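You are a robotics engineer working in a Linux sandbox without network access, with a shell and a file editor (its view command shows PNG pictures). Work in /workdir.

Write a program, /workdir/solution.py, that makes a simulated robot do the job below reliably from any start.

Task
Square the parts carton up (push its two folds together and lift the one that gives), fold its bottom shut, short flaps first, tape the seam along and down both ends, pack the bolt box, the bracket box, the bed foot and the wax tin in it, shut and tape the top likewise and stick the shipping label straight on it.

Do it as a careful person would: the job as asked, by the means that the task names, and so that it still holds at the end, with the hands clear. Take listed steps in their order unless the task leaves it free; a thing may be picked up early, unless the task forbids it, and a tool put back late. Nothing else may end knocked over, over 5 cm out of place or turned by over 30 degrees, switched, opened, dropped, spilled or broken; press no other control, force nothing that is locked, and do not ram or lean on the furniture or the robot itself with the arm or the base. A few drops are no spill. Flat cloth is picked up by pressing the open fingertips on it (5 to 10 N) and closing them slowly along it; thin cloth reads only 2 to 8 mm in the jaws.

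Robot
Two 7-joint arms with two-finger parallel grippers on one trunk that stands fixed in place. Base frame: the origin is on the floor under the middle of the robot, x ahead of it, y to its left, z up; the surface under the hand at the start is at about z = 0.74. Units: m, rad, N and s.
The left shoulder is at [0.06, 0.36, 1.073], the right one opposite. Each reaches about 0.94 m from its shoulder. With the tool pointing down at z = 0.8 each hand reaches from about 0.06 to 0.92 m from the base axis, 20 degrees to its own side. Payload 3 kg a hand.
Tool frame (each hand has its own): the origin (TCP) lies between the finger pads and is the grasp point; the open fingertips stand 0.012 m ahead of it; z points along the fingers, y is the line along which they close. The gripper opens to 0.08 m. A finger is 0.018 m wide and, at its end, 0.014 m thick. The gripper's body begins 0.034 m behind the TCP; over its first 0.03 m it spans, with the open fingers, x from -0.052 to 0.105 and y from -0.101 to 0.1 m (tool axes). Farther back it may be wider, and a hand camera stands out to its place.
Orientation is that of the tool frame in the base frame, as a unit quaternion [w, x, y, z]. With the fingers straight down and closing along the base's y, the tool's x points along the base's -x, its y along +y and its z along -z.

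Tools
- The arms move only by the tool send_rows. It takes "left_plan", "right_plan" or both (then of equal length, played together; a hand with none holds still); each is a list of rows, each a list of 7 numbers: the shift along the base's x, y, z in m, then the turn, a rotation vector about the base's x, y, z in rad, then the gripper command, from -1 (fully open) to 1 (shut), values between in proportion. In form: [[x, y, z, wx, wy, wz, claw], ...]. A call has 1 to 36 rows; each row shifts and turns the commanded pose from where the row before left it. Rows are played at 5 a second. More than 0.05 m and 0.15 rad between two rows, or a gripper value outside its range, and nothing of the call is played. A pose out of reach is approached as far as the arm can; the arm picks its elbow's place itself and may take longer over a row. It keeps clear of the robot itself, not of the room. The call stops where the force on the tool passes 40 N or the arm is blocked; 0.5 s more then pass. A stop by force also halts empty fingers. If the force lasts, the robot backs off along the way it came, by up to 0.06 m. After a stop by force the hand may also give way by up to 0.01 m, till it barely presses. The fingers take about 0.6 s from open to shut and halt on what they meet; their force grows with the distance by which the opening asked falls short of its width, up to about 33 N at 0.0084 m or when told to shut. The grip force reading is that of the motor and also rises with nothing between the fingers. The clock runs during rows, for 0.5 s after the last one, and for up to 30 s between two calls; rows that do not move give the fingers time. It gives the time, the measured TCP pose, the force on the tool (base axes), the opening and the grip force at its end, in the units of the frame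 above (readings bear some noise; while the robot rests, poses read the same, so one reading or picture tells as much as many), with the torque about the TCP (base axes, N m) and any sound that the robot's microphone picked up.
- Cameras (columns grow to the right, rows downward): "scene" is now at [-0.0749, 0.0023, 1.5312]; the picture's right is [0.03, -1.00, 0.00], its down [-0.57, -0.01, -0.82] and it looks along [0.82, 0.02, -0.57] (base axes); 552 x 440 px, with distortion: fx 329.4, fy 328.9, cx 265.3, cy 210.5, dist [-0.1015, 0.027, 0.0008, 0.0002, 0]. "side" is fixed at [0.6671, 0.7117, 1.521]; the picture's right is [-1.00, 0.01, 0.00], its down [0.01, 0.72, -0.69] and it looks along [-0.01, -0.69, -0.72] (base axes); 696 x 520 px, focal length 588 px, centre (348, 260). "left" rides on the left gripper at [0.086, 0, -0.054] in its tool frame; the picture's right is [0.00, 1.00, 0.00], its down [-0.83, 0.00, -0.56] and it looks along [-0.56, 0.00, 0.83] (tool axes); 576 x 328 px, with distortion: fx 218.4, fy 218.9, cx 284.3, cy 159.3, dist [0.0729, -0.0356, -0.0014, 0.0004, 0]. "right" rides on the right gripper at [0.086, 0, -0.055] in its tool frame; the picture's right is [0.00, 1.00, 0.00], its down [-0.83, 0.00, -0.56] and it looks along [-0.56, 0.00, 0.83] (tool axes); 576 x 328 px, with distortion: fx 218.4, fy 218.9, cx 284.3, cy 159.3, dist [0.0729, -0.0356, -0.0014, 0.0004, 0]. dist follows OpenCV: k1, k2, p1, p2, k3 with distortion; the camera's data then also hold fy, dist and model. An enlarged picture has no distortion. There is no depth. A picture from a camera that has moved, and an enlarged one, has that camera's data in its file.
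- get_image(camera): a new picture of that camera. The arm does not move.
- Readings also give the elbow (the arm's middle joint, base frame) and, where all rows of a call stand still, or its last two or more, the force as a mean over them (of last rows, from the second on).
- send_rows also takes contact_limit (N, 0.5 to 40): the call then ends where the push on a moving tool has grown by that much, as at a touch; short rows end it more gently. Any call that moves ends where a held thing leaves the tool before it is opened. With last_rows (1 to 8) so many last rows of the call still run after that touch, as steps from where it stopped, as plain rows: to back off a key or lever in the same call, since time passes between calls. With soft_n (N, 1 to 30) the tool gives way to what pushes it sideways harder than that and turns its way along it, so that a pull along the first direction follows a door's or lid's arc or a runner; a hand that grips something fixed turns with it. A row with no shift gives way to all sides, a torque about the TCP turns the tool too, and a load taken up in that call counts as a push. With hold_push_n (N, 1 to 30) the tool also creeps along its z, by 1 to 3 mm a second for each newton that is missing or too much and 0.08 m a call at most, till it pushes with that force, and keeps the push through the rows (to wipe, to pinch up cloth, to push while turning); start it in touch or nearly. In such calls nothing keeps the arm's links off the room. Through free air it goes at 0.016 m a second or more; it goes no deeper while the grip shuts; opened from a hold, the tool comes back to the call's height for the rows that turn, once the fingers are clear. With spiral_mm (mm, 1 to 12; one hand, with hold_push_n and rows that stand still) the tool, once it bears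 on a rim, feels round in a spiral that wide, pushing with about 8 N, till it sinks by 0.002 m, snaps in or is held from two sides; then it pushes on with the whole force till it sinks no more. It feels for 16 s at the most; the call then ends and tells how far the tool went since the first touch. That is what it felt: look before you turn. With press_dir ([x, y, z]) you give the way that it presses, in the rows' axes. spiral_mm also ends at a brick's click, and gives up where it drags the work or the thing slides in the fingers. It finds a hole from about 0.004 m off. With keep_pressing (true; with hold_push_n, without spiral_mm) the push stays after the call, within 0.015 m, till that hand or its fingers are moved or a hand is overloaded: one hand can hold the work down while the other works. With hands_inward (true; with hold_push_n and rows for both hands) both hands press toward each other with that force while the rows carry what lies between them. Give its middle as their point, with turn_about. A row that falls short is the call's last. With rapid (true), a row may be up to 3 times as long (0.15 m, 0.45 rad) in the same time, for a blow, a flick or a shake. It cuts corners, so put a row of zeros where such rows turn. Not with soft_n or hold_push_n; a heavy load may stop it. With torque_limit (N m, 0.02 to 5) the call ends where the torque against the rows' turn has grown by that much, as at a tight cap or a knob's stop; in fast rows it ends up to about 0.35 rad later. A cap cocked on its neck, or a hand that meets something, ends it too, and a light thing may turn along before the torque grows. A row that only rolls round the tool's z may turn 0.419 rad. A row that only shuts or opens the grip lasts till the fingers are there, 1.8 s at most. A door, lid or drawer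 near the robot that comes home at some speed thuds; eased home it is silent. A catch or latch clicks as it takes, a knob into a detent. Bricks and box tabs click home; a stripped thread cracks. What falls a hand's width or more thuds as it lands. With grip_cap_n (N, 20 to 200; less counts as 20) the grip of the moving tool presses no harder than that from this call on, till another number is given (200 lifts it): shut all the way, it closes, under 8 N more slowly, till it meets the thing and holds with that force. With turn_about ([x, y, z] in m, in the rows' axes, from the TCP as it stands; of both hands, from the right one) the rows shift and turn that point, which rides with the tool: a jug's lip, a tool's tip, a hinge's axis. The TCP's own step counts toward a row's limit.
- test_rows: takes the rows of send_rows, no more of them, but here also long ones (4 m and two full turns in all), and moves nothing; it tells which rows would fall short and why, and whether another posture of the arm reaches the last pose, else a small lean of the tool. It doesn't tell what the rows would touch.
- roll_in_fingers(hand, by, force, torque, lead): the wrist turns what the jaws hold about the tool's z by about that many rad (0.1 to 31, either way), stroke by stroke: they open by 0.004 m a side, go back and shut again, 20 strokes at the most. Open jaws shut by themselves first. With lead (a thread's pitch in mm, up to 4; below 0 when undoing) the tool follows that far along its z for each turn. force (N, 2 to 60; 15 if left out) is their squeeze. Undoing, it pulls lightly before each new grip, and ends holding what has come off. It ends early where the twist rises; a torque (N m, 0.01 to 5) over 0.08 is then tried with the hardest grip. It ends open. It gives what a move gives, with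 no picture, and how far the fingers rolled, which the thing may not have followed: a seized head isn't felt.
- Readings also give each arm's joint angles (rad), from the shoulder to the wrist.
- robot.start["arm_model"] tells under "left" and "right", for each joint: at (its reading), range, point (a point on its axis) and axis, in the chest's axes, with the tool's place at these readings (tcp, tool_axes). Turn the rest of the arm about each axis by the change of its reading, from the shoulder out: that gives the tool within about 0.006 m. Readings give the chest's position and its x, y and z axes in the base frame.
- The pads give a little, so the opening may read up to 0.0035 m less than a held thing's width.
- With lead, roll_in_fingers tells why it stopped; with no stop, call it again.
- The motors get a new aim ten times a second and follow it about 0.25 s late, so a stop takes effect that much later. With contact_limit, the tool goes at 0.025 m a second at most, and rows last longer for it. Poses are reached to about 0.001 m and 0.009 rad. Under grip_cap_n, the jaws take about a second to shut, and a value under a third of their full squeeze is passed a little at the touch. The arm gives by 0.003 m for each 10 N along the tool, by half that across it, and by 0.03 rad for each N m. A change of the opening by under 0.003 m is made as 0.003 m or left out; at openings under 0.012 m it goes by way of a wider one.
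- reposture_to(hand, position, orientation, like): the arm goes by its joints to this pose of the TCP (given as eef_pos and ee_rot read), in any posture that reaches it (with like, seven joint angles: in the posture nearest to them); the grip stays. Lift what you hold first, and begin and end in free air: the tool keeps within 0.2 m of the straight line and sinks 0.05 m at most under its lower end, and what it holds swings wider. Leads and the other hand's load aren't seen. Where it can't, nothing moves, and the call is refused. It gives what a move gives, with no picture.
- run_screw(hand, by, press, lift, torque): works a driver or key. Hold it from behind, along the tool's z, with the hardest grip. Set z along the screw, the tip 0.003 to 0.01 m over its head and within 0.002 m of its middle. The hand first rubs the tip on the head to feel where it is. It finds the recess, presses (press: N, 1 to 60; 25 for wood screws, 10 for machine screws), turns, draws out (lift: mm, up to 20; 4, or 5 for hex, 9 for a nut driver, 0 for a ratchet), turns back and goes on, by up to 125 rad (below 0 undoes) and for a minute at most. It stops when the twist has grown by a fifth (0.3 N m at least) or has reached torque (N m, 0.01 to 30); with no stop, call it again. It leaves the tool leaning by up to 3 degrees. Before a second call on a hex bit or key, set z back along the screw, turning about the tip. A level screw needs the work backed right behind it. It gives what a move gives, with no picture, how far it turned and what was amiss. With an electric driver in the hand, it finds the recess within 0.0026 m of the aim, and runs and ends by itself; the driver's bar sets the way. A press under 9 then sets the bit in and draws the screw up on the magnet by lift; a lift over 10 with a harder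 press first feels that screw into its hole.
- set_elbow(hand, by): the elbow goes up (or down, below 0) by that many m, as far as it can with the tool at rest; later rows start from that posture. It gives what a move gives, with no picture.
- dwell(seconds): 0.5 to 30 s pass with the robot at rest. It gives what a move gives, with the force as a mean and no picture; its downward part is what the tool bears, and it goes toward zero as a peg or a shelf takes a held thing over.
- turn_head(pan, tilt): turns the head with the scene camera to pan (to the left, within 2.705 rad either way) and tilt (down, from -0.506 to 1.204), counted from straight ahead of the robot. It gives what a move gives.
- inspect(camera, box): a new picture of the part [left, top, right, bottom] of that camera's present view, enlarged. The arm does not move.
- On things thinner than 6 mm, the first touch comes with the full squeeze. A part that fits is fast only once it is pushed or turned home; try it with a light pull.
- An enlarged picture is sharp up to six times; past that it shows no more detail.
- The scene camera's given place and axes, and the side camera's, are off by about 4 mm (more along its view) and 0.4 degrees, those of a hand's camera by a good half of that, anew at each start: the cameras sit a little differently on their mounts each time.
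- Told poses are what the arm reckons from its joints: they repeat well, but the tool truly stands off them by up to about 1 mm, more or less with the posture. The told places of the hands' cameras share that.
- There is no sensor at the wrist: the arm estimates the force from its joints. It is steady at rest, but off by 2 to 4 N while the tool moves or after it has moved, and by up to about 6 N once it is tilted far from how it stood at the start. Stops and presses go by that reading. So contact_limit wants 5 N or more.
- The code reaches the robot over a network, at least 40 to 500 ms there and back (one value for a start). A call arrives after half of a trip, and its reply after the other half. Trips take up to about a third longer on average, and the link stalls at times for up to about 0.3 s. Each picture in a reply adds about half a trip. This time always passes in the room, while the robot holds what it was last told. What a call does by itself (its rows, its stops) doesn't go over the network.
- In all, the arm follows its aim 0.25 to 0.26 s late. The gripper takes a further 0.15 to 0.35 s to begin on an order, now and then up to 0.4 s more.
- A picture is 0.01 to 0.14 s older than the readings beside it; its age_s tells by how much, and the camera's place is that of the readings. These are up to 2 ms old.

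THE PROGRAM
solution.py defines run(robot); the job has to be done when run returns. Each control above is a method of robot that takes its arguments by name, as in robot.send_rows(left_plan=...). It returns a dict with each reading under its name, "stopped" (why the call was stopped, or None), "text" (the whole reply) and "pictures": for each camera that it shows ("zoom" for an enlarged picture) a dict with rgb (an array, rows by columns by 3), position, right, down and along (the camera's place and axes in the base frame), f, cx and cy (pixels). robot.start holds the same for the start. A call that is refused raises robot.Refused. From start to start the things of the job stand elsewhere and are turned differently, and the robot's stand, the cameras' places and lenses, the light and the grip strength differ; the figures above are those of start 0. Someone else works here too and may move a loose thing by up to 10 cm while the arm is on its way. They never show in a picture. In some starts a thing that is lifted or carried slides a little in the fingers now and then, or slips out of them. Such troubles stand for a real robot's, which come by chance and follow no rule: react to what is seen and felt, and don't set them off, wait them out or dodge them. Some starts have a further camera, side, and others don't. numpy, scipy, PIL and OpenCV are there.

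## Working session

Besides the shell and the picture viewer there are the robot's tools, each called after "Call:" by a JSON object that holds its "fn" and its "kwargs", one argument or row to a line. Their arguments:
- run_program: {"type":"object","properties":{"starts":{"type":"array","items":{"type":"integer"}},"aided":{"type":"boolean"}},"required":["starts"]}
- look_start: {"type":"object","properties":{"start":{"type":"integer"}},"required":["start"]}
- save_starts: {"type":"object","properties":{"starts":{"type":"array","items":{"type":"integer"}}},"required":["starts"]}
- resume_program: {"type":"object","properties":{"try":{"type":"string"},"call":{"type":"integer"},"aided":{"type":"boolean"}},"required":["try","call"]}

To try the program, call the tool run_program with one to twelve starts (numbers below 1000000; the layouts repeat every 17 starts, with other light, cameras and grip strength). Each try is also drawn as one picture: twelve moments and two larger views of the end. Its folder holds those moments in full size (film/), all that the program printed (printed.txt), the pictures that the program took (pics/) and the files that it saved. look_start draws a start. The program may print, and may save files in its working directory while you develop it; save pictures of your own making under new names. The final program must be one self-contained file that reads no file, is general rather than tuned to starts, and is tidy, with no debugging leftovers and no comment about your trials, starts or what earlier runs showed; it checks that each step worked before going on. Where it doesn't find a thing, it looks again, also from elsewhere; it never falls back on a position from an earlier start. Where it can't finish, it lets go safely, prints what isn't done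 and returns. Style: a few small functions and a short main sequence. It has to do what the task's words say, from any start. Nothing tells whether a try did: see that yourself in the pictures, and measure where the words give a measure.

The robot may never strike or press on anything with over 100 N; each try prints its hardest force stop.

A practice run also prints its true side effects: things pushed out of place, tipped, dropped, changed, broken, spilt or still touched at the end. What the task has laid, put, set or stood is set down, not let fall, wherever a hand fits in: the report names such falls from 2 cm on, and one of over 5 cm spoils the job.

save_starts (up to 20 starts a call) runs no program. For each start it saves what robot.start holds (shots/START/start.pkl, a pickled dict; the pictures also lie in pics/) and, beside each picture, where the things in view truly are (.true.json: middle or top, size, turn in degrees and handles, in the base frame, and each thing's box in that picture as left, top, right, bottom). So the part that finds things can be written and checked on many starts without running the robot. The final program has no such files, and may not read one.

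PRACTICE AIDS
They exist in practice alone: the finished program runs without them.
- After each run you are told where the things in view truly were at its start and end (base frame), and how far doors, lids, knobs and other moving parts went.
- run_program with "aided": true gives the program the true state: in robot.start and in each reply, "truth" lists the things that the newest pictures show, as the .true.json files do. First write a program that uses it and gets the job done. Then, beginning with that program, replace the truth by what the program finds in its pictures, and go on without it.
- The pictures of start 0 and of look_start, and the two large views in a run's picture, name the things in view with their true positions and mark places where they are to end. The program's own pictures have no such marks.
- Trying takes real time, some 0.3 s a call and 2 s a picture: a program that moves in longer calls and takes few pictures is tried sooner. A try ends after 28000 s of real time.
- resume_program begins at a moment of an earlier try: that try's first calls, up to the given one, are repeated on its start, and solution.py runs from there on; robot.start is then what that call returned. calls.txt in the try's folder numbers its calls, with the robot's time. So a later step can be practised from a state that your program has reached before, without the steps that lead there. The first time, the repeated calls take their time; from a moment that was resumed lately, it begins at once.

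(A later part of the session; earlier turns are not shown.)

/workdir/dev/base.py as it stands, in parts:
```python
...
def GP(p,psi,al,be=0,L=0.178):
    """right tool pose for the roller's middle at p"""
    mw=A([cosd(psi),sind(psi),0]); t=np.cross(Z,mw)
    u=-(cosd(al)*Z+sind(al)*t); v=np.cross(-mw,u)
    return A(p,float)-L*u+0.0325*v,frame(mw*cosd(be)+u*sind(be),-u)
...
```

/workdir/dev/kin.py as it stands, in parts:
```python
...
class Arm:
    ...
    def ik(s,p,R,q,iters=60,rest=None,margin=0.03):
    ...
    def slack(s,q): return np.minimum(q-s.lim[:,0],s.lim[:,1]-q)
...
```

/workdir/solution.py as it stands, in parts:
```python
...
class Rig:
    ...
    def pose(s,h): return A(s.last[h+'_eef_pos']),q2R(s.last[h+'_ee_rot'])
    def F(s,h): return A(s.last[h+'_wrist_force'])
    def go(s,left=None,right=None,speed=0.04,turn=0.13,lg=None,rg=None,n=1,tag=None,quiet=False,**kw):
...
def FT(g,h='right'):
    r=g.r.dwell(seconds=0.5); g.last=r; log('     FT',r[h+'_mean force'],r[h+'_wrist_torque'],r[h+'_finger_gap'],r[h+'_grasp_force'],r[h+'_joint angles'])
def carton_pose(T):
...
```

View /tmp/m.png

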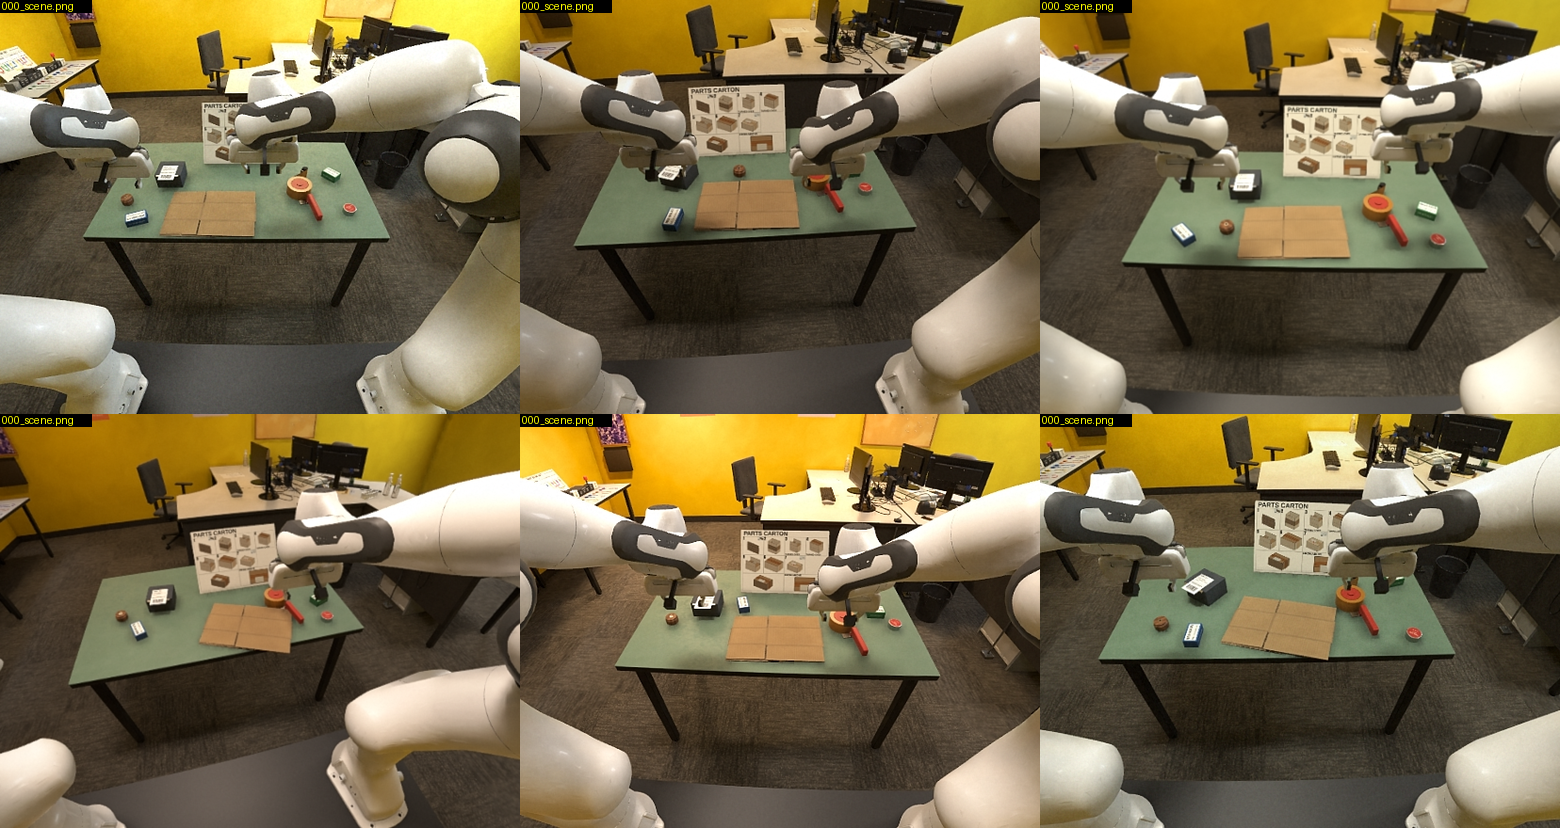

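```bash
cd /workdir/dev/src; cat > 10_core.py <<'E'
"""Squares up, tapes, packs, shuts and labels the parts carton.

Lengths are in metres and angles in degrees. Places on a thing are given
"along" and "across" it, heights in the base frame.
"""
from collections import namedtuple
from dataclasses import dataclass, replace

import cv2
import numpy as np
from scipy.spatial.transform import Rotation

SIDE = {"left": 1, "right": -1}
TABLE = 0.74
OPEN, SHUT = 0.08, 0.0
TIP = (0, 0, 0.012)                      # the fingertips, in the tool frame
X, Y, Z = np.eye(3)

CARD = 0.0035
HALF_L, HALF_W = 0.1118, 0.0768          # the carton's middle to the middle of its walls
WALL, FLAP = 0.101, 0.077
FLAT_L, FLAT_W = 0.185, 0.127            # half sizes of the flat carton
UPSIDE_DOWN = TABLE + WALL + FLAP        # height of the upper creases, standing on open flaps
UPRIGHT = TABLE + WALL + CARD            # the same, standing on the shut bottom


class Snag(Exception):
    """A move did not go as planned; the step may be tried again."""


class Failed(Exception):
    """The job cannot be carried on."""


# ---------------------------------------------------------------- geometry

Pose = namedtuple("Pose", "p R gap", defaults=[None])


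def sin(angle):
    return np.sin(np.radians(angle))


def cos(angle):
    return np.cos(np.radians(angle))


def wrap(angle, period=360):
    return (angle + period / 2) % period - period / 2


def spin(axis, angle):
    return Rotation.from_rotvec(axis * np.radians(angle)).as_matrix()


def tool(yaw=0, pitch=0, roll=0):
    """The fingers' orientation: down at zero, closing along y, the camera toward the robot."""
    return spin(Z, yaw) @ spin(Y, pitch) @ spin(X, roll) @ np.diag([-1.0, 1, -1])


def at(point, R, local=TIP, gap=None):
    """The pose that brings the tool's own point `local` to `point`."""
    return Pose(np.asarray(point, float) - R @ local, R, gap)


def shifted(pose, shift, gap=None):
    return Pose(pose.p + shift, pose.R, pose.gap if gap is None else gap)


@dataclass
class Place:
    """Where a thing stands on the table."""
    x: float
    y: float
    yaw: float = 0.0

    def point(self, along=0.0, across=0.0, z=TABLE):
        return np.array([self.x, self.y, z]) + spin(Z, self.yaw) @ [along, across, 0]

    def toward(self, goal, share):
        return Place(*(a + (b - a) * share for a, b in
                       ((self.x, goal.x), (self.y, goal.y), (self.yaw, goal.yaw))))

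    def near(self, other, distance, angle=360):
        return (np.hypot(self.x - other.x, self.y - other.y) < distance
                and abs(wrap(self.yaw - other.yaw, 180)) < angle)

    def facing(self, yaw):
        """The same place for a thing whose ends are alike, its yaw within 90 of `yaw`."""
        return replace(self, yaw=yaw + wrap(self.yaw - yaw, 180))


@dataclass
class Carton(Place):
    """The standing carton. Its upper flaps stand up at 0 and lie shut at 90."""
    rim: float = UPRIGHT
    long_flaps: float = 0.0
    short_flaps: float = 0.0
    skew: float = 0.0


LENGTHWISE = Place(0.67, 0.04, 0)        # the work spot, with the seam pointing at the robot
CROSSWISE = Place(0.66, 0.04, 90)


# ---------------------------------------------------------------- the arms

HOME = {hand: Pose(np.array([0.58, CROSSWISE.y + side * 0.27, 1.10]), tool(), OPEN)
        for hand, side in SIDE.items()}
HOME_JOINTS = {"left": [0.05, -0.07, 0.05, 2.1, 0, 1.13, 0.1],
               "right": [0.12, -0.06, 0.13, 2.06, 0, 1.14, 0.24]}


def wrist_yaw(hand, R):
    """The tool's yaw, counted within the range through which that wrist can turn."""
    _, _, z, w = Rotation.from_matrix(R @ tool()).as_quat()
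    middle = -65 * SIDE[hand]
    return middle + wrap(np.degrees(2 * np.arctan2(z, w)) - middle)


class Rig:
    """The two arms, moved through absolute poses."""

    def __init__(self, robot):
        self.robot = robot
        self.state = robot.start
        self.aim = {hand: self.pose(hand)._replace(gap=OPEN) for hand in SIDE}

    def pose(self, hand):
        w, x, y, z = self.state[hand + "_ee_rot"]
        return Pose(np.array(self.state[hand + "_eef_pos"]),
                    Rotation.from_quat([x, y, z, w]).as_matrix())

    def gap(self, hand):
        return self.state[hand + "_finger_gap"]

    def settle(self, hands):
        """Takes the measured poses as the commanded ones."""
        for hand in hands:
            self.aim[hand] = self.pose(hand)._replace(gap=self.aim[hand].gap)

    def move(self, speed=0.048, turn=0.14, rows=1, **paths):
        """Takes the named hands through their poses together, at `speed` m and `turn` rad a row."""
        paths = {hand: [path] if isinstance(path, Pose) else path for hand, path in paths.items()}
        plans = {hand: [] for hand in paths}
        for k in range(max(map(len, paths.values()))):
            steps = {}
            for hand, path in paths.items():
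                last, goal = self.aim[hand], path[min(k, len(path) - 1)]
                steps[hand] = np.r_[goal.p - last.p, Rotation.from_matrix(goal.R @ last.R.T).as_rotvec()]
                self.aim[hand] = goal._replace(gap=last.gap if goal.gap is None else goal.gap)
            count = int(np.ceil(max(max(np.linalg.norm(s[:3]) / speed, np.linalg.norm(s[3:]) / turn, rows)
                                    for s in steps.values()) - 1e-6))
            for hand, step in steps.items():
                plans[hand] += [[*(step / count).tolist(), float(1 - 2 * self.aim[hand].gap / OPEN)]] * count
        for k in range(0, max(map(len, plans.values())), 36):
            self.state = self.robot.send_rows(**{hand + "_plan": plan[k:k + 36] for hand, plan in plans.items()})
            if self.state["stopped"]:
                self.settle(paths)
                raise Snag(self.state["stopped"])
        if any(np.linalg.norm(self.pose(hand).p - self.aim[hand].p) > 0.025 for hand in paths):
            self.settle(paths)
            raise Snag("a hand fell short of its aim")

    def both(self, path, **pace):
        """Moves both hands through path(side), the side being 1 for the left and -1 for the right."""
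        self.move(left=path(1), right=path(-1), **pace)

    def grip(self, hand, gap):
        self.move(rows=4, **{hand: self.aim[hand]._replace(gap=gap)})

    def travel(self, clear=1.0, **goals):
        """Goes up to the height `clear`, over, turning the way that the wrist allows, and down."""
        paths = {}
        for hand, goal in goals.items():
            start = self.aim[hand]
            yaws = wrist_yaw(hand, start.R), wrist_yaw(hand, goal.R)
            upright = spin(Z, -yaws[0]) @ start.R
            lean = Rotation.from_matrix(spin(Z, -yaws[1]) @ goal.R @ upright.T).as_rotvec()
            ends = [np.r_[p[:2], max(p[2], clear)] for p in (start.p, goal.p)]
            paths[hand] = [Pose(ends[0] + (ends[1] - ends[0]) * share,
                                spin(Z, np.interp(share, (0, 1), yaws))
                                @ Rotation.from_rotvec(lean * share).as_matrix() @ upright,
                                goal.gap if share else None)
                           for share in (0, 0.5, 1)] + [goal]
        self.move(**paths)

    def reposture(self, hand, pose, joints):
        x, y, z, w = Rotation.from_matrix(pose.R).as_quat().tolist()
        self.state = self.robot.reposture_to(hand=hand, position=pose.p.tolist(),
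                                             orientation=[w, x, y, z], like=list(joints))
        self.settle([hand])

    def home(self, hands=tuple(SIDE)):
        """Brings empty hands to where their cameras overlook the table, the arms unwound."""
        self.travel(**{hand: HOME[hand] for hand in hands})
        for hand in hands:
            if np.abs(np.subtract(self.state[hand + "_joint angles"], HOME_JOINTS[hand])).max() > 0.7:
                self.reposture(hand, HOME[hand], HOME_JOINTS[hand])

    def press(self, hand, pose, give):
        """Lowers the hand from `pose` till the arm gives by `give`; returns how far it went on."""
        depth = give
        for _ in range(5):
            self.move(speed=0.008, **{hand: shifted(pose, -depth * Z)})
            missing = give - (self.pose(hand).p - self.aim[hand].p)[2]
            if abs(missing) < 0.0015:
                return depth
            depth += missing
        raise Snag("nothing to press on")
E
cat > 30_carton.py <<'E'


# ---------------------------------------------------------------- squaring and turning the carton

def slide_flat(rig, flat, goal):
    """Drags the flat carton to `goal` under a fingertip of each hand."""
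    def finger(side, share, height):
        return at(flat.toward(goal, share).point(side * 0.13, 0.03, TABLE + height), tool(0, -10), gap=SHUT)

    rig.travel(**{hand: finger(side, 0, 0.04) for hand, side in SIDE.items()})
    rig.both(lambda side: finger(side, 0, 0.0055), speed=0.012)
    rig.both(lambda side: [finger(side, share, 0.0055) for share in (0.33, 0.67, 1)], speed=0.02)
    rig.both(lambda side: finger(side, 1, 0.05))


def square_up(rig, flat):
    """Pushes the folds together, lifts the right one and bends the creases past square."""
    def backstop(outward, height=0.001):
        return at(flat.point(FLAT_L + outward, 0, TABLE + height), tool(flat.yaw - 180),
                  (-0.009, 0, 0.012), gap=0.05)

    def hook(angle, inward=0.0, up=0.0, lean=11):
        """The outer finger at the rising fold, the inner one over the panel that it carries."""
        along = -FLAT_L + 0.15 * (1 - cos(angle)) + inward
        height = 0.0037 + 0.15 * max(sin(angle) - 0.045, 0) + up
        return at(flat.point(along, 0, TABLE + height), tool(flat.yaw - 90, 0, lean), (0, -0.04, 0.012), OPEN)

    rig.travel(left=backstop(0.014, 0.05), right=hook(0, -0.014, 0.05))
    rig.move(left=backstop(0.014), right=hook(0, -0.014), speed=0.015)
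    rig.move(left=[backstop(-0.008), backstop(-0.008), backstop(-0.014)],
             right=[hook(0, 0.008), hook(0, 0.008, 0.008), hook(0, 0.016, 0.008)], speed=0.004)
    squeeze = {8: 0.013, 14: 0.009, 20: 0.006, 30: 0.003}
    rig.move(left=[backstop(-s) for s in squeeze.values()],
             right=[hook(angle, s) for angle, s in squeeze.items()], speed=0.005)
    angles = range(40, 91, 10)
    # From half way on, the rising wall leans on the left hand's body, which makes room.
    rig.move(left=[backstop(max(-0.002, 0.043 - 0.054 * cos(a) / sin(a))) for a in angles],
             right=[hook(a) for a in angles], speed=0.014)
    rig.move(right=hook(90, 0, 0.002, lean=1), speed=0.004)
    rig.move(left=[backstop(0.06, 0.03), backstop(0.16, 0.25)])
    rig.move(right=[hook(a, 0, 0.003, lean=0) for a in range(100, 141, 10)]
             + [hook(a, 0, 0.016, lean=0) for a in range(140, 99, -10)]
             + [hook(90, 0, 0.06, lean=0)], speed=0.014)


def stand_up(rig, tube):
    """Takes the lying tube by its upper flap and stands it on its far end."""
    def held(share, lift, back=0.0, gap=None):
        place, roll = tube.toward(CROSSWISE, share), 90 * share
        middle = place.point(z=TABLE + (WALL / 2 + FLAP) * sin(roll) + 0.0785 * cos(roll) + lift)
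        grasp = [-0.112 - back, 2 * HALF_W * sin(tube.skew) * (1 - share) / 2, HALF_W]
        return Pose(middle + spin(Z, place.yaw - 90) @ spin(Y, roll) @ grasp,
                    tool(place.yaw - 180, 0, 90 - roll), gap)

    rig.reposture("left", held(0, 0.06, 0.08), [0.99, 0.4, -0.13, 2.48, -2.25, 1.36, 1.4])
    rig.move(left=[held(0, 0, 0.05, 0.052), held(0, 0)], speed=0.025)
    pinch_card(rig)
    rig.move(left=[held(share, 0.045) for share in (0, 0.25, 0.5, 0.75, 1)], speed=0.025, turn=0.11)
    rig.move(left=held(1, 0), speed=0.012)
    rig.grip("left", 0.05)
    rig.move(left=held(1, 0, 0.06))


def pinch_card(rig):
    rig.grip("left", SHUT)
    if not 0.5 * CARD < rig.gap("left") < 2 * CARD:
        raise Snag("missed the flap")


def turn_by_flap(rig, carton, goal):
    """Turns the carton to `goal` by the flap that is nearest to the robot."""
    carton = carton.facing(goal.yaw + 90)
    long_flap = goal.yaw == 0
    out, splay = (HALF_W, -carton.long_flaps) if long_flap else (HALF_L, -carton.short_flaps)

    def held(share, lift=0.0, back=0.0, gap=None):
        place = carton.toward(replace(goal, yaw=goal.yaw), share)
        yaw = place.yaw - (90 if long_flap else 180)
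        reach = FLAP - 0.016 + back
        return Pose(Place(place.x, place.y, yaw).point(-out - reach * sin(splay), 0,
                                                       carton.rim + reach * cos(splay) + lift),
                    tool(yaw - 90, 0, splay), gap)

    rig.travel(1.06, left=held(0, back=0.05, gap=0.06))
    rig.move(left=held(0), speed=0.02)
    pinch_card(rig)
    rig.move(left=[held(share, 0.005) for share in (0, 0.25, 0.5, 0.75, 1)] + [held(1)], speed=0.03)
    rig.grip("left", 0.05)
    rig.move(left=held(1, back=0.05))


def turn_shut(rig, carton, goal):
    """Turns the taped carton to `goal` under two fingertips pressed on its near end."""
    def fingers(share, height):
        place = carton.toward(goal, share)
        return at(place.point(-0.098, 0, carton.rim + height), tool(place.yaw), gap=OPEN)

    rig.travel(left=fingers(0, 0.03))
    depth = rig.press("left", fingers(0, 0), 0.009)
    rig.move(left=[fingers(share, -depth) for share in np.linspace(0, 1, 10)[1:]], turn=0.12)
    rig.move(left=fingers(1, 0.05), speed=0.02)


def turn_over(rig, carton):
    """Clamps the carton between both hands and turns it end over end onto its taped bottom."""
    def clamp(side, angle, z, off=-0.004):
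        place, lean = carton.toward(LENGTHWISE, angle / 180), 25 * cos(angle)
        R = spin(Z, place.yaw) @ spin(Y, angle) @ tool(-90 * side, lean - 90)
        reach = HALF_W + CARD / 2 + 0.012 * cos(lean) + 0.009 * abs(sin(lean)) + off
        return Pose(place.point(0, side * reach, z + 0.012 * abs(sin(lean))), R, OPEN)

    grasp = UPSIDE_DOWN - 0.058
    rest = UPRIGHT + UPSIDE_DOWN - WALL - grasp
    rig.travel(**{hand: clamp(side, 0, grasp + 0.03, 0.03) for hand, side in SIDE.items()})
    rig.both(lambda side: [clamp(side, 0, grasp, 0.012), clamp(side, 0, grasp)], speed=0.008)
    rig.both(lambda side: [clamp(side, angle, 0.925) for angle in range(0, 151, 15)]
             + [clamp(side, 165, 0.89), clamp(side, 180, rest + 0.025)], speed=0.025, turn=0.11)
    rig.both(lambda side: [clamp(side, 180, rest), clamp(side, 180, rest, 0.015)], speed=0.008)
    rig.both(lambda side: clamp(side, 180, rest + 0.07, 0.08))


# ---------------------------------------------------------------- the flaps

def on_short_flap(carton, side, inward, height):
    """The inner fingertip, `inward` of the short flap's crease and `height` over it."""
    return at(carton.point(side * (HALF_L - inward), 0, carton.rim - CARD + height),
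              tool(carton.yaw - 90 - 15 * side), (0, -side * 0.047, 0.012), OPEN)


def on_long_flap(carton, side, inward, height, lean=22):
    """Both fingertips, `inward` of the long flap's crease and `height` over it."""
    return at(carton.point(0, side * (HALF_W - inward), carton.rim + height),
              tool(carton.yaw - 90 * side, -lean), gap=OPEN)


def work_flaps(rig, finger, carton, path):
    """Takes both hands, mirrored, through the (inward, height) points of `path`."""
    rig.travel(**{hand: finger(carton, side, *path[0]) for hand, side in SIDE.items()})
    rig.both(lambda side: [finger(carton, side, *point) for point in path[1:]], speed=0.016)


def fold_short_flaps(rig, carton):
    """Bends the short flaps well past level, so that they stay down."""
    outside = -0.034 + FLAP * sin(min(carton.short_flaps, 0))
    work_flaps(rig, on_short_flap, carton,
               [(outside, 0.11), (outside, 0.045), (-0.009, 0.06), (0.021, 0.053), (0.04, 0.029),
                (0.045, 0.002), (0.049, -0.017), (0.037, -0.033), (0.027, -0.038), (0.018, -0.038),
                (0.037, -0.036), (0.042, 0.03)])


def fold_long_flaps(rig, carton):
    """Folds the long flaps down; the left hand stays and holds the carton by its edge."""
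    outside = -0.034 + FLAP * sin(min(carton.long_flaps, 0))
    work_flaps(rig, on_long_flap, carton,
               [(outside, 0.11), (outside, 0.035), (-0.03, 0.058), (-0.008, 0.065), (0.014, 0.061),
                (0.028, 0.052), (0.038, 0.039), (0.042, 0.026), (0.042, 0.014), (0.04, 0.005)])
    rig.move(left=on_long_flap(carton, 1, 0.018, 0.008, 40),
             right=[on_long_flap(carton, -1, 0.035, 0.035), on_long_flap(carton, -1, 0, 0.09)], speed=0.016)


def spread_long_flaps(rig, carton):
    work_flaps(rig, on_long_flap, carton,
               [(0.03, 0.11), (0.03, 0.055)]
               + [(0.055 * sin(a) + 0.008 * cos(a), 0.055 * cos(a) + 0.004) for a in range(0, -101, -20)]
               + [(-0.045, 0.05), (-0.045, 0.09)])


def spread_short_flaps(rig, carton):
    work_flaps(rig, on_short_flap, carton,
               [(0.025, 0.11), (0.025, 0.055)]
               + [(0.055 * sin(a) + 0.008 * cos(a), 0.055 * cos(a)) for a in range(0, -61, -20)]
               + [(-0.03, 0.05), (-0.02, 0.09)])


# ---------------------------------------------------------------- the tape gun

def on_gun(gun, pitch, up=0.0, back=0.0, gap=None):
    """The right hand on the handle of the lying gun."""
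    return at(gun.point(-0.036, -0.018, TABLE + 0.029 + up), tool(gun.yaw, pitch), (0, 0, back), gap)


def roller_at(carton, along, z, tilt, across=0.0):
    """The right hand with the gun's roller on the seam's line, the handle tilted toward the robot."""
    frame = spin(Z, carton.yaw) @ spin(Y, -tilt)
    return Pose(carton.point(along, across, z) + frame @ [0.0325, 0, 0.178], frame @ tool(90, 0, 0) @ spin(Y, 0) if False else frame @ tool(-90, 71) @ spin(Z, 0))
E
python3 - <<'E'
import sys; sys.path.insert(0,'/workdir/dev')
import os; os.chdir('/tmp/w')
exec(open('/workdir/dev/src/10_core.py').read())
import base
R=base.GP([0,0,0],90,0,19)[1]; print(R.round(2)); print(tool(-90,71).round(2))
print(tool(-90,25-90).round(2)); print(base.frame([0,-.906,-.42],[0,0,-1]).round(2))
E
```

```text
[[ 0.    1.    0.  ]
 [ 0.33 -0.    0.95]
 [ 0.95  0.   -0.33]]
[[-0.    1.   -0.  ]
 [ 0.33  0.    0.95]
 [ 0.95  0.   -0.33]]
[[-0.    1.    0.  ]
 [ 0.42  0.   -0.91]
 [-0.91  0.   -0.42]]
[[ 0.    1.    0.  ]
 [ 0.42  0.   -0.91]
 [-0.91  0.   -0.42]]
```

```bash
cd /workdir/dev/src; python3 - <<'E'
s=open('30_carton.py').read()
s=s[:s.index('\n\n# ---------------------------------------------------------------- the tape gun')]
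s=s.replace("carton.toward(replace(goal, yaw=goal.yaw), share)","carton.toward(goal, share)").replace("2 * HALF_W * sin(tube.skew) * (1 - share) / 2","HALF_W * sin(tube.skew) * (1 - share)")
open('30_carton.py','w').write(s)
E
cat > 40_tape.py <<'E'


# ---------------------------------------------------------------- the tape gun

ROLLER = 0.012                           # its radius


def on_gun(gun, pitch, up=0.0, back=0.0, gap=None):
    """The right hand on the handle of the lying gun."""
    return at(gun.point(-0.036, -0.018, TABLE + 0.029 + up), tool(gun.yaw, pitch), (0, 0, back), gap)


def roller_at(carton, along, z, tilt, across=0.0):
    """The right hand with the gun's roller there and its handle tilted toward the robot."""
    frame = spin(Z, carton.yaw) @ spin(Y, -tilt)
    return Pose(carton.point(along, across, z) + frame @ [0.0325, 0, 0.178], frame @ tool(-90, 71))


GUN_READY = roller_at(LENGTHWISE, 0.0, 0.96, 5, -0.22)


def take_gun(rig, gun):
    rig.travel(right=on_gun(gun, -16, back=0.06, gap=OPEN))
    rig.move(right=on_gun(gun, -16), speed=0.015)
    rig.grip("right", SHUT)
    if not 0.016 < rig.gap("right") < 0.028:
        raise Snag("missed the gun's handle")
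    rig.move(right=on_gun(gun, -16, up=0.04), speed=0.02)
    rig.move(right=[on_gun(gun, -16, up=0.22), GUN_READY])


def put_gun_back(rig, gun):
    rig.move(right=[GUN_READY, on_gun(gun, -19, up=0.22), on_gun(gun, -19, up=0.03)])
    rig.move(right=on_gun(gun, -19), speed=0.008)
    rig.grip("right", 0.06)
    rig.move(right=on_gun(gun, -19, back=0.07), speed=0.03)


def lay_tape(rig, carton):
    """Runs a strip along the seam and down the near end, and cuts it; the left hand holds the carton."""
    def roller(along, height, tilt, across=0.0):
        return roller_at(carton, along, carton.rim + height + slip, tilt, across)

    slip, end = 0.0, -HALF_L - CARD / 2 - ROLLER
    rig.press("left", on_long_flap(carton, 1, 0.018, 0.008, 40), 0.008)
    rig.move(right=[roller(0.1, 0.1, -5, -0.1), roller(0.1, 0.085, -5, -0.025)])
    rig.move(right=[roller(0.1, 0.03, -5, -0.02), roller(0.1, 0.018, -5)], speed=0.012)
    slip = 0.0055 - rig.press("right", roller(0.1, ROLLER, -5), 0.0055)
    rig.move(right=roller(-0.108, ROLLER - 0.0055, -5), speed=0.012)
    rig.move(right=[roller(end, ROLLER, -5), roller(end - 0.012, ROLLER, 10), roller(end - 0.012, 0, 70),
                    roller(end + 0.007, -0.012, 70), roller(end + 0.007, -0.058, 70)], speed=0.007)
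    rig.move(right=[roller(end + 0.007, -0.058, 45), roller(end + 0.005, -0.058, 25)], turn=0.08)
    rig.move(right=roller(end - 0.03, -0.058, 25), speed=0.01)
    rig.move(right=[roller(end - 0.04, 0.06, 20), GUN_READY], left=on_long_flap(carton, 1, 0.0, 0.08, 30))
E
cat > 90_dev.py <<'E'


# ================================================================ development harness
import pickle, time, sys, os
np.set_printoptions(precision=3, suppress=True, linewidth=200)
_LOG = open('log.txt', 'w')
def log(*a): print(*a, file=_LOG, flush=True)
VERBOSE = True
_move = Rig.move
def _logged(self, *a, **k):
    try:
        _move(self, *a, **k)
    except Snag as e:
        log('   SNAG', sys._getframe(1).f_code.co_name, sys._getframe(1).f_lineno, str(e)[:160]); raise
    finally:
        if VERBOSE:
            f = sys._getframe(1)
            while f.f_code.co_name in ('both', 'travel', 'grip', 'press', '<lambda>'): f = f.f_back
            o = '%5.1f %s%s' % (self.state['t'], f.f_code.co_name[:12], '' if sys._getframe(1) is f else '/' + sys._getframe(1).f_code.co_name[:2])
            show = False
            for h in SIDE:
                if h in k:
                    F = np.array(self.state[h + '_wrist_force']); e = (self.pose(h).p - self.aim[h].p) * 1e3
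                    r = Rotation.from_matrix(self.pose(h).R @ self.aim[h].R.T).magnitude()
                    if np.abs(F).max() > 5 or np.abs(e).max() > 2.5 or r > 0.04 or sys._getframe(1).f_code.co_name == 'grip':
                        show = True
                        o += ' %s F%d,%d,%d e%.0f,%.0f,%.0f g%.1f' % (h[0], *F.round(), *e, self.gap(h) * 1e3) + (' r%.2f' % r if r > 0.04 else '')
            snd = [l for l in self.state['text'].split('\n') if 'sound' in l or 'short' in l]
            if show or snd: log(o, *[x[:100] for x in snd])
Rig.move = _logged
_rep = Rig.reposture
def _rep2(self, h, *a):
    t = self.state['t']; q = self.state[h + '_joint angles']; _rep(self, h, *a); log('   repost', h, np.round(q, 1), '%.1fs' % (self.state['t'] - t))
Rig.reposture = _rep2
_N = [0]
def truth(rig, tag, cams=('left', 'right')):
    T = {}; P = {}
    for c in cams:
        try: r = rig.robot.get_image(camera=c)
        except rig.robot.Refused: continue
        t = r.get('truth') or []
        for x in (t.get('things', []) if isinstance(t, dict) else t): T[x['name']] = x
        P[c] = r['pictures'][c]
    _N[0] += 1
    pickle.dump((P, T, {h: (*rig.pose(h)[:2], rig.gap(h)) for h in SIDE}), open('L%02d_%s.pkl' % (_N[0], tag), 'wb'))
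    for c in P: cv2.imwrite('L%02d_%s_%s.jpg' % (_N[0], tag, c), P[c]['rgb'][:, :, ::-1])
    return T
def brief(T, show=('carton',)):
    o = []
    for k in sorted(T):
        x = T[k]
        if not any(w in k for w in show): continue
        kk = k.replace('parts carton', '').replace(' flap', '').replace(' bottom', 'B').replace(' top', 'T').replace(' wall', 'W').replace('left', 'l').replace('right', 'r').replace('front', 'f').replace('back', 'b').strip()
        if 'now' in x: o.append('%s=%.0f' % (kk, x['now']))
        elif 'centre' in x: o.append('%s:%s y%.0f t%.0f' % (kk, ','.join('%.3f' % v for v in x['centre']), x['yaw'], x['tilt']))
    return ' '.join(o)
def true_flat(T):
    f = T['parts carton']; p = Place(*f['centre'][:2], f['yaw']).facing(90)
    return Place(*p.point(-0.075)[:2], p.yaw)
def true_carton(T, lying=False):
    f = T['parts carton']; c = np.array(f['centre'])
    a = next(v['now'] if ('left' in k or 'right' in k) else 180 - v['now'] for k, v in T.items() if k.endswith('wall'))
    if lying:
        p = Place(*c[:2], f['yaw']).facing(90)
        return Carton(*p.point(-HALF_W * cos(a))[:2], p.yaw, skew=a - 90)
    n = np.array(T['parts carton inside']['top']) - c; n[2] = 0; n /= np.linalg.norm(n)
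    down = c[2] > 0.83; u = np.cross(n, Z) * (1 if down else -1)
    m = c + HALF_W * (n * sin(a) + u * cos(a)); w = 'bottom' if down else 'top'
    def mean(*names):
        v = [T['parts carton %s %s flap' % (k, w)]['now'] for k in names if 'parts carton %s %s flap' % (k, w) in T]
        return float(np.mean(v)) if v else 90.
    return Carton(m[0], m[1], f['yaw'], UPSIDE_DOWN if down else UPRIGHT, mean('front', 'back'), mean('left', 'right'), a - 90)
def true_place(T, name): return Place(*T[name]['centre'][:2], T[name]['yaw'])
def fmt(p): return ' '.join('%s=%.3f' % (k[:5], v) if abs(v) < 1 and k in ('x', 'y', 'rim') else '%s=%.0f' % (k[:5], v) for k, v in vars(p).items())
def tlook(rig, tag, hands=tuple(SIDE), lying=False, show=('carton',)):
    rig.home(hands)
    T = truth(rig, tag, (*hands, 'scene', 'side'))
    log('%5.1f LOOK' % rig.state['t'], tag, brief(T, show))
    return T
def begin(robot):
    if 'left_eef_pos' not in robot.start: robot.start = robot.dwell(seconds=0.5)
    rig = Rig(robot)
    for h in SIDE:
        g = rig.gap(h); rig.aim[h] = rig.aim[h]._replace(gap=SHUT if rig.state[h + '_grasp_force'] > 10 else min(g, OPEN))
    return rig
E
cat > /workdir/dev/t1.py <<'E'
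def run(robot):
    rig = begin(robot)
    T = tlook(rig, 'survey'); flat = true_flat(T); gun = true_place(T, 'red tape gun')
    goal = Place(0.615, np.clip(gun.y + 0.255, -0.055, 0.095), 90)
    slide_flat(rig, flat, goal)
    T = tlook(rig, 'flat'); flat = true_flat(T); log(fmt(flat), '|', fmt(goal))
    square_up(rig, flat)
    T = tlook(rig, 'tube'); c = true_carton(T, True); log(fmt(c))
    stand_up(rig, c)
    T = tlook(rig, 'stood'); c = true_carton(T).facing(90); log(fmt(c))
    fold_short_flaps(rig, c)
    T = tlook(rig, 'short'); c = true_carton(T); log(fmt(c))
    turn_by_flap(rig, c, LENGTHWISE)
    T = tlook(rig, 'turned'); c = true_carton(T).facing(0); log(fmt(c))
E
cat > /workdir/dev/mk <<'E'
#!/bin/bash
cd /workdir/dev; cat src/[1-8]*.py src/90_dev.py "$@" > ../solution.py; python3 -m py_compile ../solution.py
E
chmod +x /workdir/dev/mk; /workdir/dev/mk t1.py
cat > /workdir/dev/mock.py <<'E'
import numpy as np, sys, os
sys.path.insert(0,'/workdir/dev'); os.chdir('/tmp/w')
import kin
from scipy.spatial.transform import Rotation as Rot
class Mock:
    class Refused(Exception): pass
    def __init__(s,quiet=False):
        s.arm=kin.load(0); s.t=0; s.q={}; s.c={}; s.g={'left':.08,'right':.08}; s.worst=0; s.quiet=quiet; s.card=0.0035
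        for h,y in(('left',0.31),('right',-0.23)):
            s.c[h]=(np.array([0.58,y,1.1]),np.diag([-1.,1,-1])); s.q[h],_=s.arm[h].ik(*s.c[h],np.array([0,0,0,2.1,0,1,0.]))
        s.start=s.read()
    def read(s):
        d={'t':s.t,'stopped':None,'text':''}
        for h in s.q:
            p,R=s.c[h]; x,y,z,w=Rot.from_matrix(R).as_quat()
            d.update({h+'_eef_pos':list(p),h+'_ee_rot':[w,x,y,z],h+'_finger_gap':max(s.g[h],s.card),h+'_joint angles':list(s.q[h]),h+'_wrist_force':[0,0,0],h+'_grasp_force':0})
        return d
    def send_rows(s,**k):
        f=sys._getframe(1)
        while f.f_code.co_name in('move','_logged','both','travel','grip','press','<lambda>'): f=f.f_back
        for h in s.q:
            if h+'_plan' not in k: continue
            worst=0; sl=9; jump=0
            for r in k[h+'_plan']:
                assert np.linalg.norm(r[:3])<=0.05 and np.linalg.norm(r[3:6])<=0.15 and -1<=r[6]<=1
                p,R=s.c[h]; s.c[h]=(p+r[:3],Rot.from_rotvec(r[3:6]).as_matrix()@R); s.g[h]=(1-r[6])*0.04
                q,e=s.arm[h].ik(*s.c[h],s.q[h]); jump=max(jump,abs(q-s.q[h]).max()); s.q[h]=q; worst=max(worst,e)
                if s.arm[h].slack(q).min()<sl: sl=s.arm[h].slack(q).min(); j=s.arm[h].slack(q).argmin()+1
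            s.worst=max(s.worst,worst)
            if not s.quiet and (worst>0.001 or sl<0.1 or jump>0.45): print('  %s:%d %s err %.3f slack %.2f j%d jump %.2f'%(f.f_code.co_name,f.f_lineno,h,worst,sl,j,jump),q.round(1))
            n=len(k[h+'_plan'])
        s.t+=n*0.2+0.75; return s.read()
    def reposture_to(s,hand,position,orientation,like):
        w,x,y,z=orientation; s.c[hand]=(np.array(position),Rot.from_quat([x,y,z,w]).as_matrix())
        s.q[hand],e=s.arm[hand].ik(*s.c[hand],np.array(like,float)); s.t+=4
        if not s.quiet: print('  repost',hand,'%.3f'%e)
        return s.read()
def load():
    ns={}; src=''.join(open('/workdir/dev/src/'+f).read() for f in sorted(os.listdir('/workdir/dev/src')) if f[0] in '12345678')
    exec(compile(src,'sol','exec'),ns)
    def press(self,hand,pose,give): self.move(speed=0.008,**{hand:ns['shifted'](pose,-give*ns['Z'])}); return give
    ns['Rig'].press=press
    return ns
E
cd /tmp/w; cat > m1.py <<'E'
import sys; sys.path.insert(0,'/workdir/dev')
import mock; globals().update(mock.load())
m=mock.Mock(); rig=Rig(m)
def do(f,*a,home=True):
    t=m.t; f(rig,*a)
    if home: rig.home()
    print(f.__name__,'%.0fs'%(m.t-t))
for f,y in((Place(0.72,-0.19,67),-0.055),(Place(0.68,0.175,90),0.095)):
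    g=Place(0.615,y,90); do(slide_flat,f,g); do(square_up,g); do(stand_up,Carton(0.615,y+0.075,90))
for rim in (UPSIDE_DOWN,UPRIGHT):
    sp=0 if rim>0.9 else -50; m.card=0.0035
    if sp:
        do(spread_long_flaps,Carton(0.67,0.04,0,rim)); do(turn_by_flap,Carton(0.67,0.04,0,rim),CROSSWISE); do(spread_short_flaps,Carton(0.66,0.04,90,rim))
    do(fold_short_flaps,Carton(0.66,0.04,90,rim,sp,sp/2)); do(turn_by_flap,Carton(0.66,0.04,90,rim,sp,90),LENGTHWISE)
    c=Carton(0.67,0.04,0,rim,sp,90); do(fold_long_flaps,c,home=False); m.card=0.022; G=Place(0.764,-0.371 if sp else -0.171,10)
    do(take_gun,G,home=False); do(lay_tape,c,home=False); do(turn_shut,c,Place(0.67,0.04,-180),home=False); rig.home(['left'])
    rig.travel(left=on_long_flap(c,1,0.018,0.03,40)); do(lay_tape,c,home=False); do(put_gun_back,G)
    if not sp: do(turn_over,c)
print(m.t)
E
python3 m1.py
```

```text
slide_flat 13s
square_up 28s
  repost left 0.000
stand_up 19s
slide_flat 11s
square_up 28s
  repost left 0.000
stand_up 19s
fold_short_flaps 10s
turn_by_flap 19s
fold_long_flaps 10s
take_gun 13s
lay_tape 29s
turn_shut 13s
lay_tape 30s
  repost right 0.000
put_gun_back 18s
turn_over 23s
spread_long_flaps 13s
turn_by_flap 19s
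spread_short_flaps 9s
fold_short_flaps 11s
  turn_by_flap:297 left err 0.080 slack 0.03 j5 jump 0.91 [-0.6  1.1  0.8  1.6 -2.8 -0.5 -0.3]
  turn_by_flap:298 left err 0.079 slack 0.03 j5 jump 0.00 [-0.6  1.1  0.8  1.6 -2.8 -0.5 -0.3]
  turn_by_flap:299 left err 0.092 slack 0.03 j5 jump 0.05 [-0.7  1.   0.9  1.6 -2.8 -0.5 -0.3]
  home:196 left err 0.198 slack 0.03 j5 jump 0.34 [ 1.4  0.3 -1.6  2.3 -2.1 -0.5  2. ]
  repost left 0.000
turn_by_flap 24s
fold_long_flaps 11s
take_gun 13s
lay_tape 29s
turn_shut 13s
lay_tape 30s
put_gun_back 14s
489.6000000000001
```

Call:
{"fn": "run_program", "kwargs": {
  "starts": [14],
  "aided": true
}}

```text
start 14: the program crashed; ended at 33 s after 19 calls; force stops 1, the hardest at 43 N; side effects: none; picture: runs/029_start14/film.png
truly, at the start (base frame, m): parts carton middle [0.715, 0.095, 0.742], turned -90.0 degrees; bolt box middle [0.91, 0.174, 0.756], turned -165.0 degrees; parts carton inside top [0.67, 0.095, 0.818], turned -90.0 degrees; bracket box middle [0.879, -0.418, 0.757], turned 89.0 degrees; bed foot middle [0.792, 0.47, 0.758], turned 39.0 degrees; wax tin middle [0.799, -0.483, 0.752], turned 31.0 degrees; shipping label middle [0.856, 0.33, 0.815], turned -90.0 degrees; parts carton right bottom flap middle [0.63, -0.09, 0.744], turned to -0.0 degrees (shut 90.0, open 0.0); parts carton back bottom flap middle [0.626, -0.055, 0.751], turned to 0.0 degrees (shut 90.0, open 0.0); parts carton right wall middle [0.715, -0.09, 0.744], turned to 2.0 degrees (shut 90.0, open 0.0); parts carton back wall middle [0.715, -0.055, 0.751], turned to 178.0 degrees (shut 90.0, open 0.0); parts carton left bottom flap middle [0.63, 0.13, 0.748], turned to 0.0 degrees (shut 90.0, open 0.0); red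 tape gun middle [0.764, -0.271, 0.769], turned 10.0 degrees; parts carton front bottom flap middle [0.626, 0.095, 0.742], turned to 0.0 degrees (shut 90.0, open 0.0); parts carton left wall middle [0.715, 0.13, 0.748], turned to 2.0 degrees (shut 90.0, open 0.0); parts carton back top flap middle [0.804, -0.055, 0.751], turned to 0.0 degrees (shut 90.0, open 0.0)
truly, at the end (base frame, m): parts carton middle [0.616, 0.069, 0.742], turned -89.0 degrees; bolt box middle [0.91, 0.174, 0.756], turned -165.0 degrees; parts carton inside top [0.572, 0.069, 0.818], turned -89.0 degrees; bracket box middle [0.879, -0.418, 0.757], turned 89.0 degrees; bed foot middle [0.792, 0.47, 0.758], turned 39.0 degrees; wax tin middle [0.799, -0.483, 0.752], turned 31.0 degrees; shipping label middle [0.856, 0.33, 0.815], turned -90.0 degrees; parts carton left wall middle [0.616, 0.104, 0.748], turned to 2.0 degrees (shut 90.0, open 0.0); parts carton left top flap middle [0.701, 0.105, 0.748], turned to 0.1 degrees (shut 90.0, open 0.0); parts carton left bottom flap middle [0.531, 0.103, 0.748], turned to 0.1 degrees (shut 90.0, open 0.0); parts carton right wall middle [0.618, -0.116, 0.744], turned to 2.0 degrees (shut 90.0, open 0.0); parts carton back wall middle [0.618, -0.081, 0.751], turned to 178.0 degrees (shut 90.0, open 0.0); parts carton front top flap middle [0.705, 0.07, 0.742], turned to -0.0 degrees (shut 90.0, open 0.0); parts carton front bottom flap middle [0.527, 0.068, 0.742], turned to 0.1 degrees (shut 90.0, open 0.0); parts carton right bottom flap middle [0.533, -0.117, 0.744], turned to 0.0 degrees (shut 90.0, open 0.0); parts carton back top flap middle [0.707, -0.08, 0.751], turned to 0.4 degrees (shut 90.0, open 0.0)
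truly, parts that move: parts carton right bottom flap turns from 90 (shut) to 0 (open) degrees: -0 at the start, -0 to 0.2 on the way, 0 at the end; parts carton back bottom flap turns from 90 (shut) to 0 (open) degrees: 0 at the start, 0 to 0 on the way, 0 at the end; parts carton right wall turns from 90 (shut) to 0 (open) degrees: 2 at the start, 2 to 2 on the way, 2 at the end; parts carton back wall turns from 90 (shut) to 0 (open) degrees: 178 at the start, 178 to 178 on the way, 178 at the end; parts carton left bottom flap turns from 90 (shut) to 0 (open) degrees: 0 at the start, 0 to 0.1 on the way, 0.1 at the end; parts carton front bottom flap turns from 90 (shut) to 0 (open) degrees: 0 at the start, 0 to 0.3 on the way, 0.1 at the end; parts carton left wall turns from 90 (shut) to 0 (open) degrees: 2 at the start, 2 to 2 on the way, 2 at the end; parts carton back top flap turns from 90 (shut) to 0 (open) degrees: 0 at the start, 0 to 0.4 on the way, 0.4 at the end
Traceback (most recent call last):
  File "solution.py", line 528, in run
    square_up(rig, flat)
    ~~~~~~~~~^^^^^^^^^^^
  File "solution.py", line 247, in square_up
    rig.move(left=[backstop(max(-0.002, 0.043 - 0.054 * cos(a) / sin(a))) for a in angles],
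    ~~~~~~~~^^^^^^^^^^^^^^^^^^^^^^^^^^^^^^^^^^^^^^^^^^^^^^^^^^^^^^^^^^^^^^^^^^^^^^^^^^^^^^^
  File "solution.py", line 448, in _logged
    _move(self, *a, **k)
    ~~~~~^^^^^^^^^^^^^^^
  File "solution.py", line 160, in move
    raise Snag(self.state["stopped"])
<run_path>.Snag: stopped in row 5 (right hand): the force on the tool passed its limit at 43 N (the readings are from after the stop); the commanded pose is now the measured one
```

```bash
cd /workdir; dev/lg 220
```

```text
06:52:17
 1.9 LOOK survey :0.715,0.095,0.742 y-90 t0 bB=0 bW=178 fB=0 lB=0 lW=2 rB=-0 rW=2
 9.0 slide_flat/bo l F-6,3,12 e0,0,5 g0.0 r F-4,-2,16 e1,-0,9 g0.0
 11.1 slide_flat/bo l F6,3,9 e4,2,5 g0.0 r F6,-2,16 e5,2,9 g0.0
 15.7 LOOK flat :0.615,0.060,0.742 y-90 t0 bB=0 bT=0 bW=178 lB=0 lT=0 lW=2 rB=0 rW=2
x=0.615 y=-0.015 yaw=90 | x=0.615 y=-0.016 yaw=90
 26.8 square_up l F-1,29,2 e0,13,-0 g49.8 r F1,-29,0 e2,-15,-0 g80.2
 30.9 square_up l F0,17,-2 e0,9,-0 g49.6 r F-1,-19,3 e3,-10,2 g80.2
 SNAG square_up 247 stopped in row 5 (right hand): the force on the tool passed its limit at 43 N (the readings are from after the stop); the commanded pose is now the measured one
```

View /workdir/runs/029_start14/film.png

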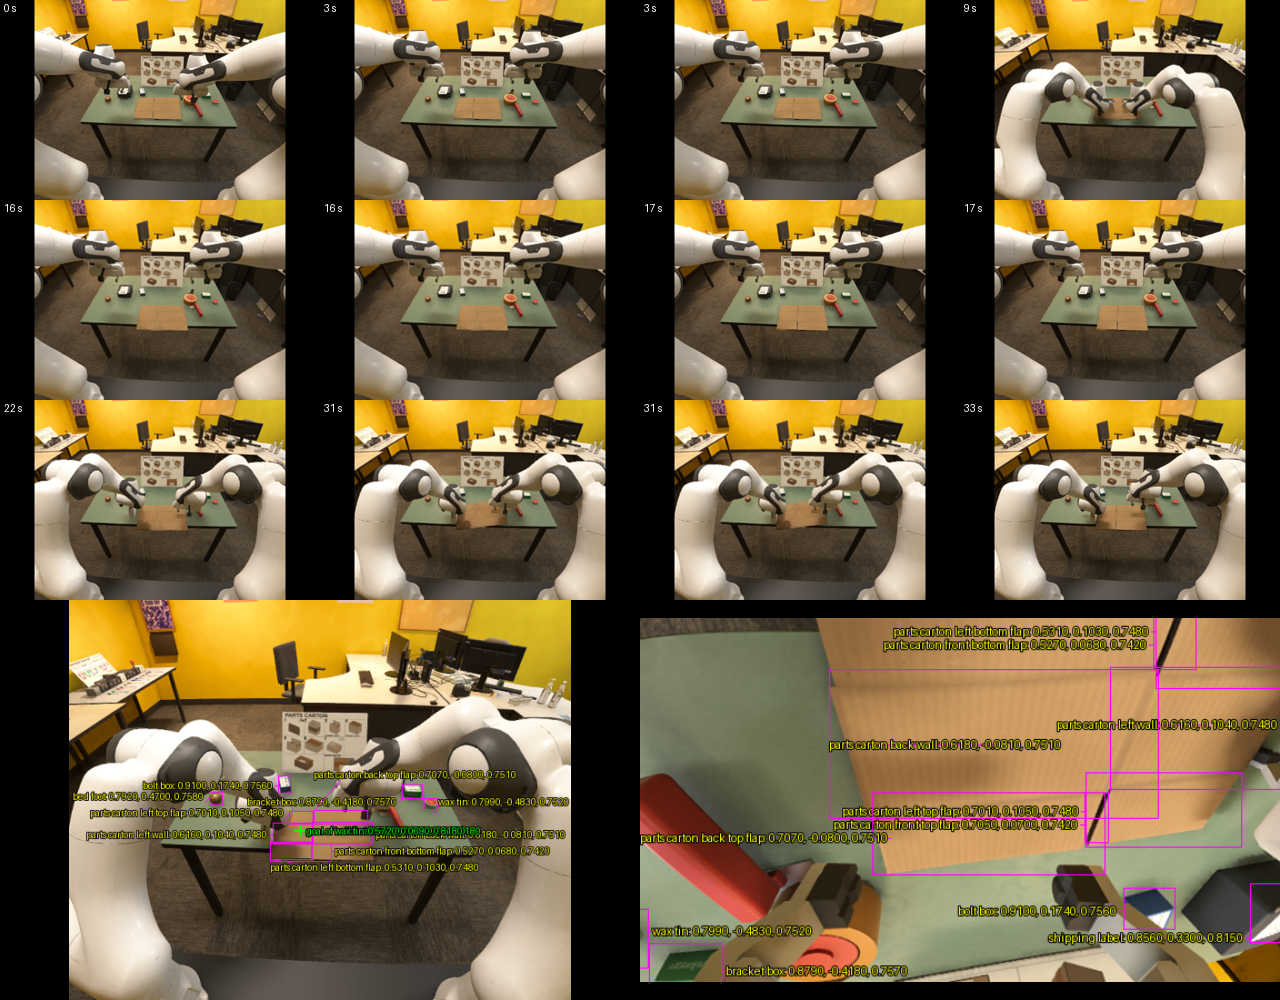

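```bash
cd /workdir; cat runs/029_start14/calls.txt | tail -8; cut -c1-200 runs/010_start14/log.txt | head -14
```

```text
12 16.6 s get_image
13 17.1 s get_image
14 17.6 s get_image
15 22.2 s send_rows
16 23.9 s send_rows
17 26.8 s send_rows
18 30.9 s send_rows
19 32.7 s send_rows
   T  :[0.623, 0.095, 0.742] y-90.0 t0 bB=0 bT=0 bW=178 fB=0 fT=0 lB=0 lW=2 rB=-0 rW=2
[t=19.5]  l:[0.6235 0.2131 0.7545] F=[ 0.9 13.7 -1.4] g=0.0 ERR 0.007 r:[ 0.6227 -0.1784  0.7545] F=[  1.  -13.4  -0.2] g=0.0 ERR 0.008  
[t=20.8]  l:[0.6235 0.2129 0.7545] F=[ 1.1 13.4 -1.8] g=0.0 ERR 0.007 r:[ 0.6221 -0.1783  0.761 ] F=[  1.  -13.6  -1.4] g=0.0 ERR 0.007  
[t=22.0]  l:[0.6243 0.2133 0.7546] F=[ 2.2 24.5 -0.6] g=0.0 ERR 0.013 r:[ 0.6229 -0.1771  0.7607] F=[  0.9 -27.2   0.3] g=0.0 ERR 0.014  
   T  :[0.624, 0.094, 0.742] y-90.0 t0 bT=0 bW=176 fB=0 fT=0 lB=0 lT=0 lW=4 rB=-0 rW=4
[t=26.6]  l:[0.623  0.2142 0.7543] F=[ 1.7  6.4 -2. ] g=0.0 ERR 0.003 r:[ 0.6225 -0.1599  0.8241] F=[ 0.3 -5.3  0.4] g=0.0 ERR 0.004  
   T  :[0.623, 0.094, 0.742] y-90.0 t0 bT=0 bW=151 fB=0 fT=0 lB=0 lT=0 lW=29 rB=-0 rW=29
[t=31.4]  l:[0.623  0.2164 0.756 ] F=[ 0.1  3.  -5. ] g=0.0 r:[ 0.622  -0.0449  0.8977] F=[-0.3 -3.1  0.2] g=0.0 ERR 0.003  
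   T s85 :[0.623, 0.052, 0.743] y-91.0 t0 bB=0 bT=0 bW=79 lB=0 lT=0 lW=101 rB=-0 rT=-0 rW=101
[t=34.1]  r:[ 0.6224 -0.0556  0.8666] F=[-0.9 -2.5  2.3] g=0.0 ERR 0.003  
   T  :[0.623, 0.051, 0.742] y-90.0 t0 bB=0 bT=0 bW=78 lB=0 lT=0 lW=102 rB=-0 rT=-0 rW=102
[t=36.0]  r:[ 0.6217 -0.0556  0.8594] F=[-1.2 -2.8  3.9] g=0.0 ERR 0.004  
   T  :[0.623, 0.05, 0.742] y-90.0 t0 bB=0 bT=0 bW=77 lB=0 lT=0 lW=103 rB=-0 rT=-0 rW=103
[t=39.1]  l:[0.523  0.4146 1.0063] F=[ 0.   0.4 -3.2] g=0.0  
```

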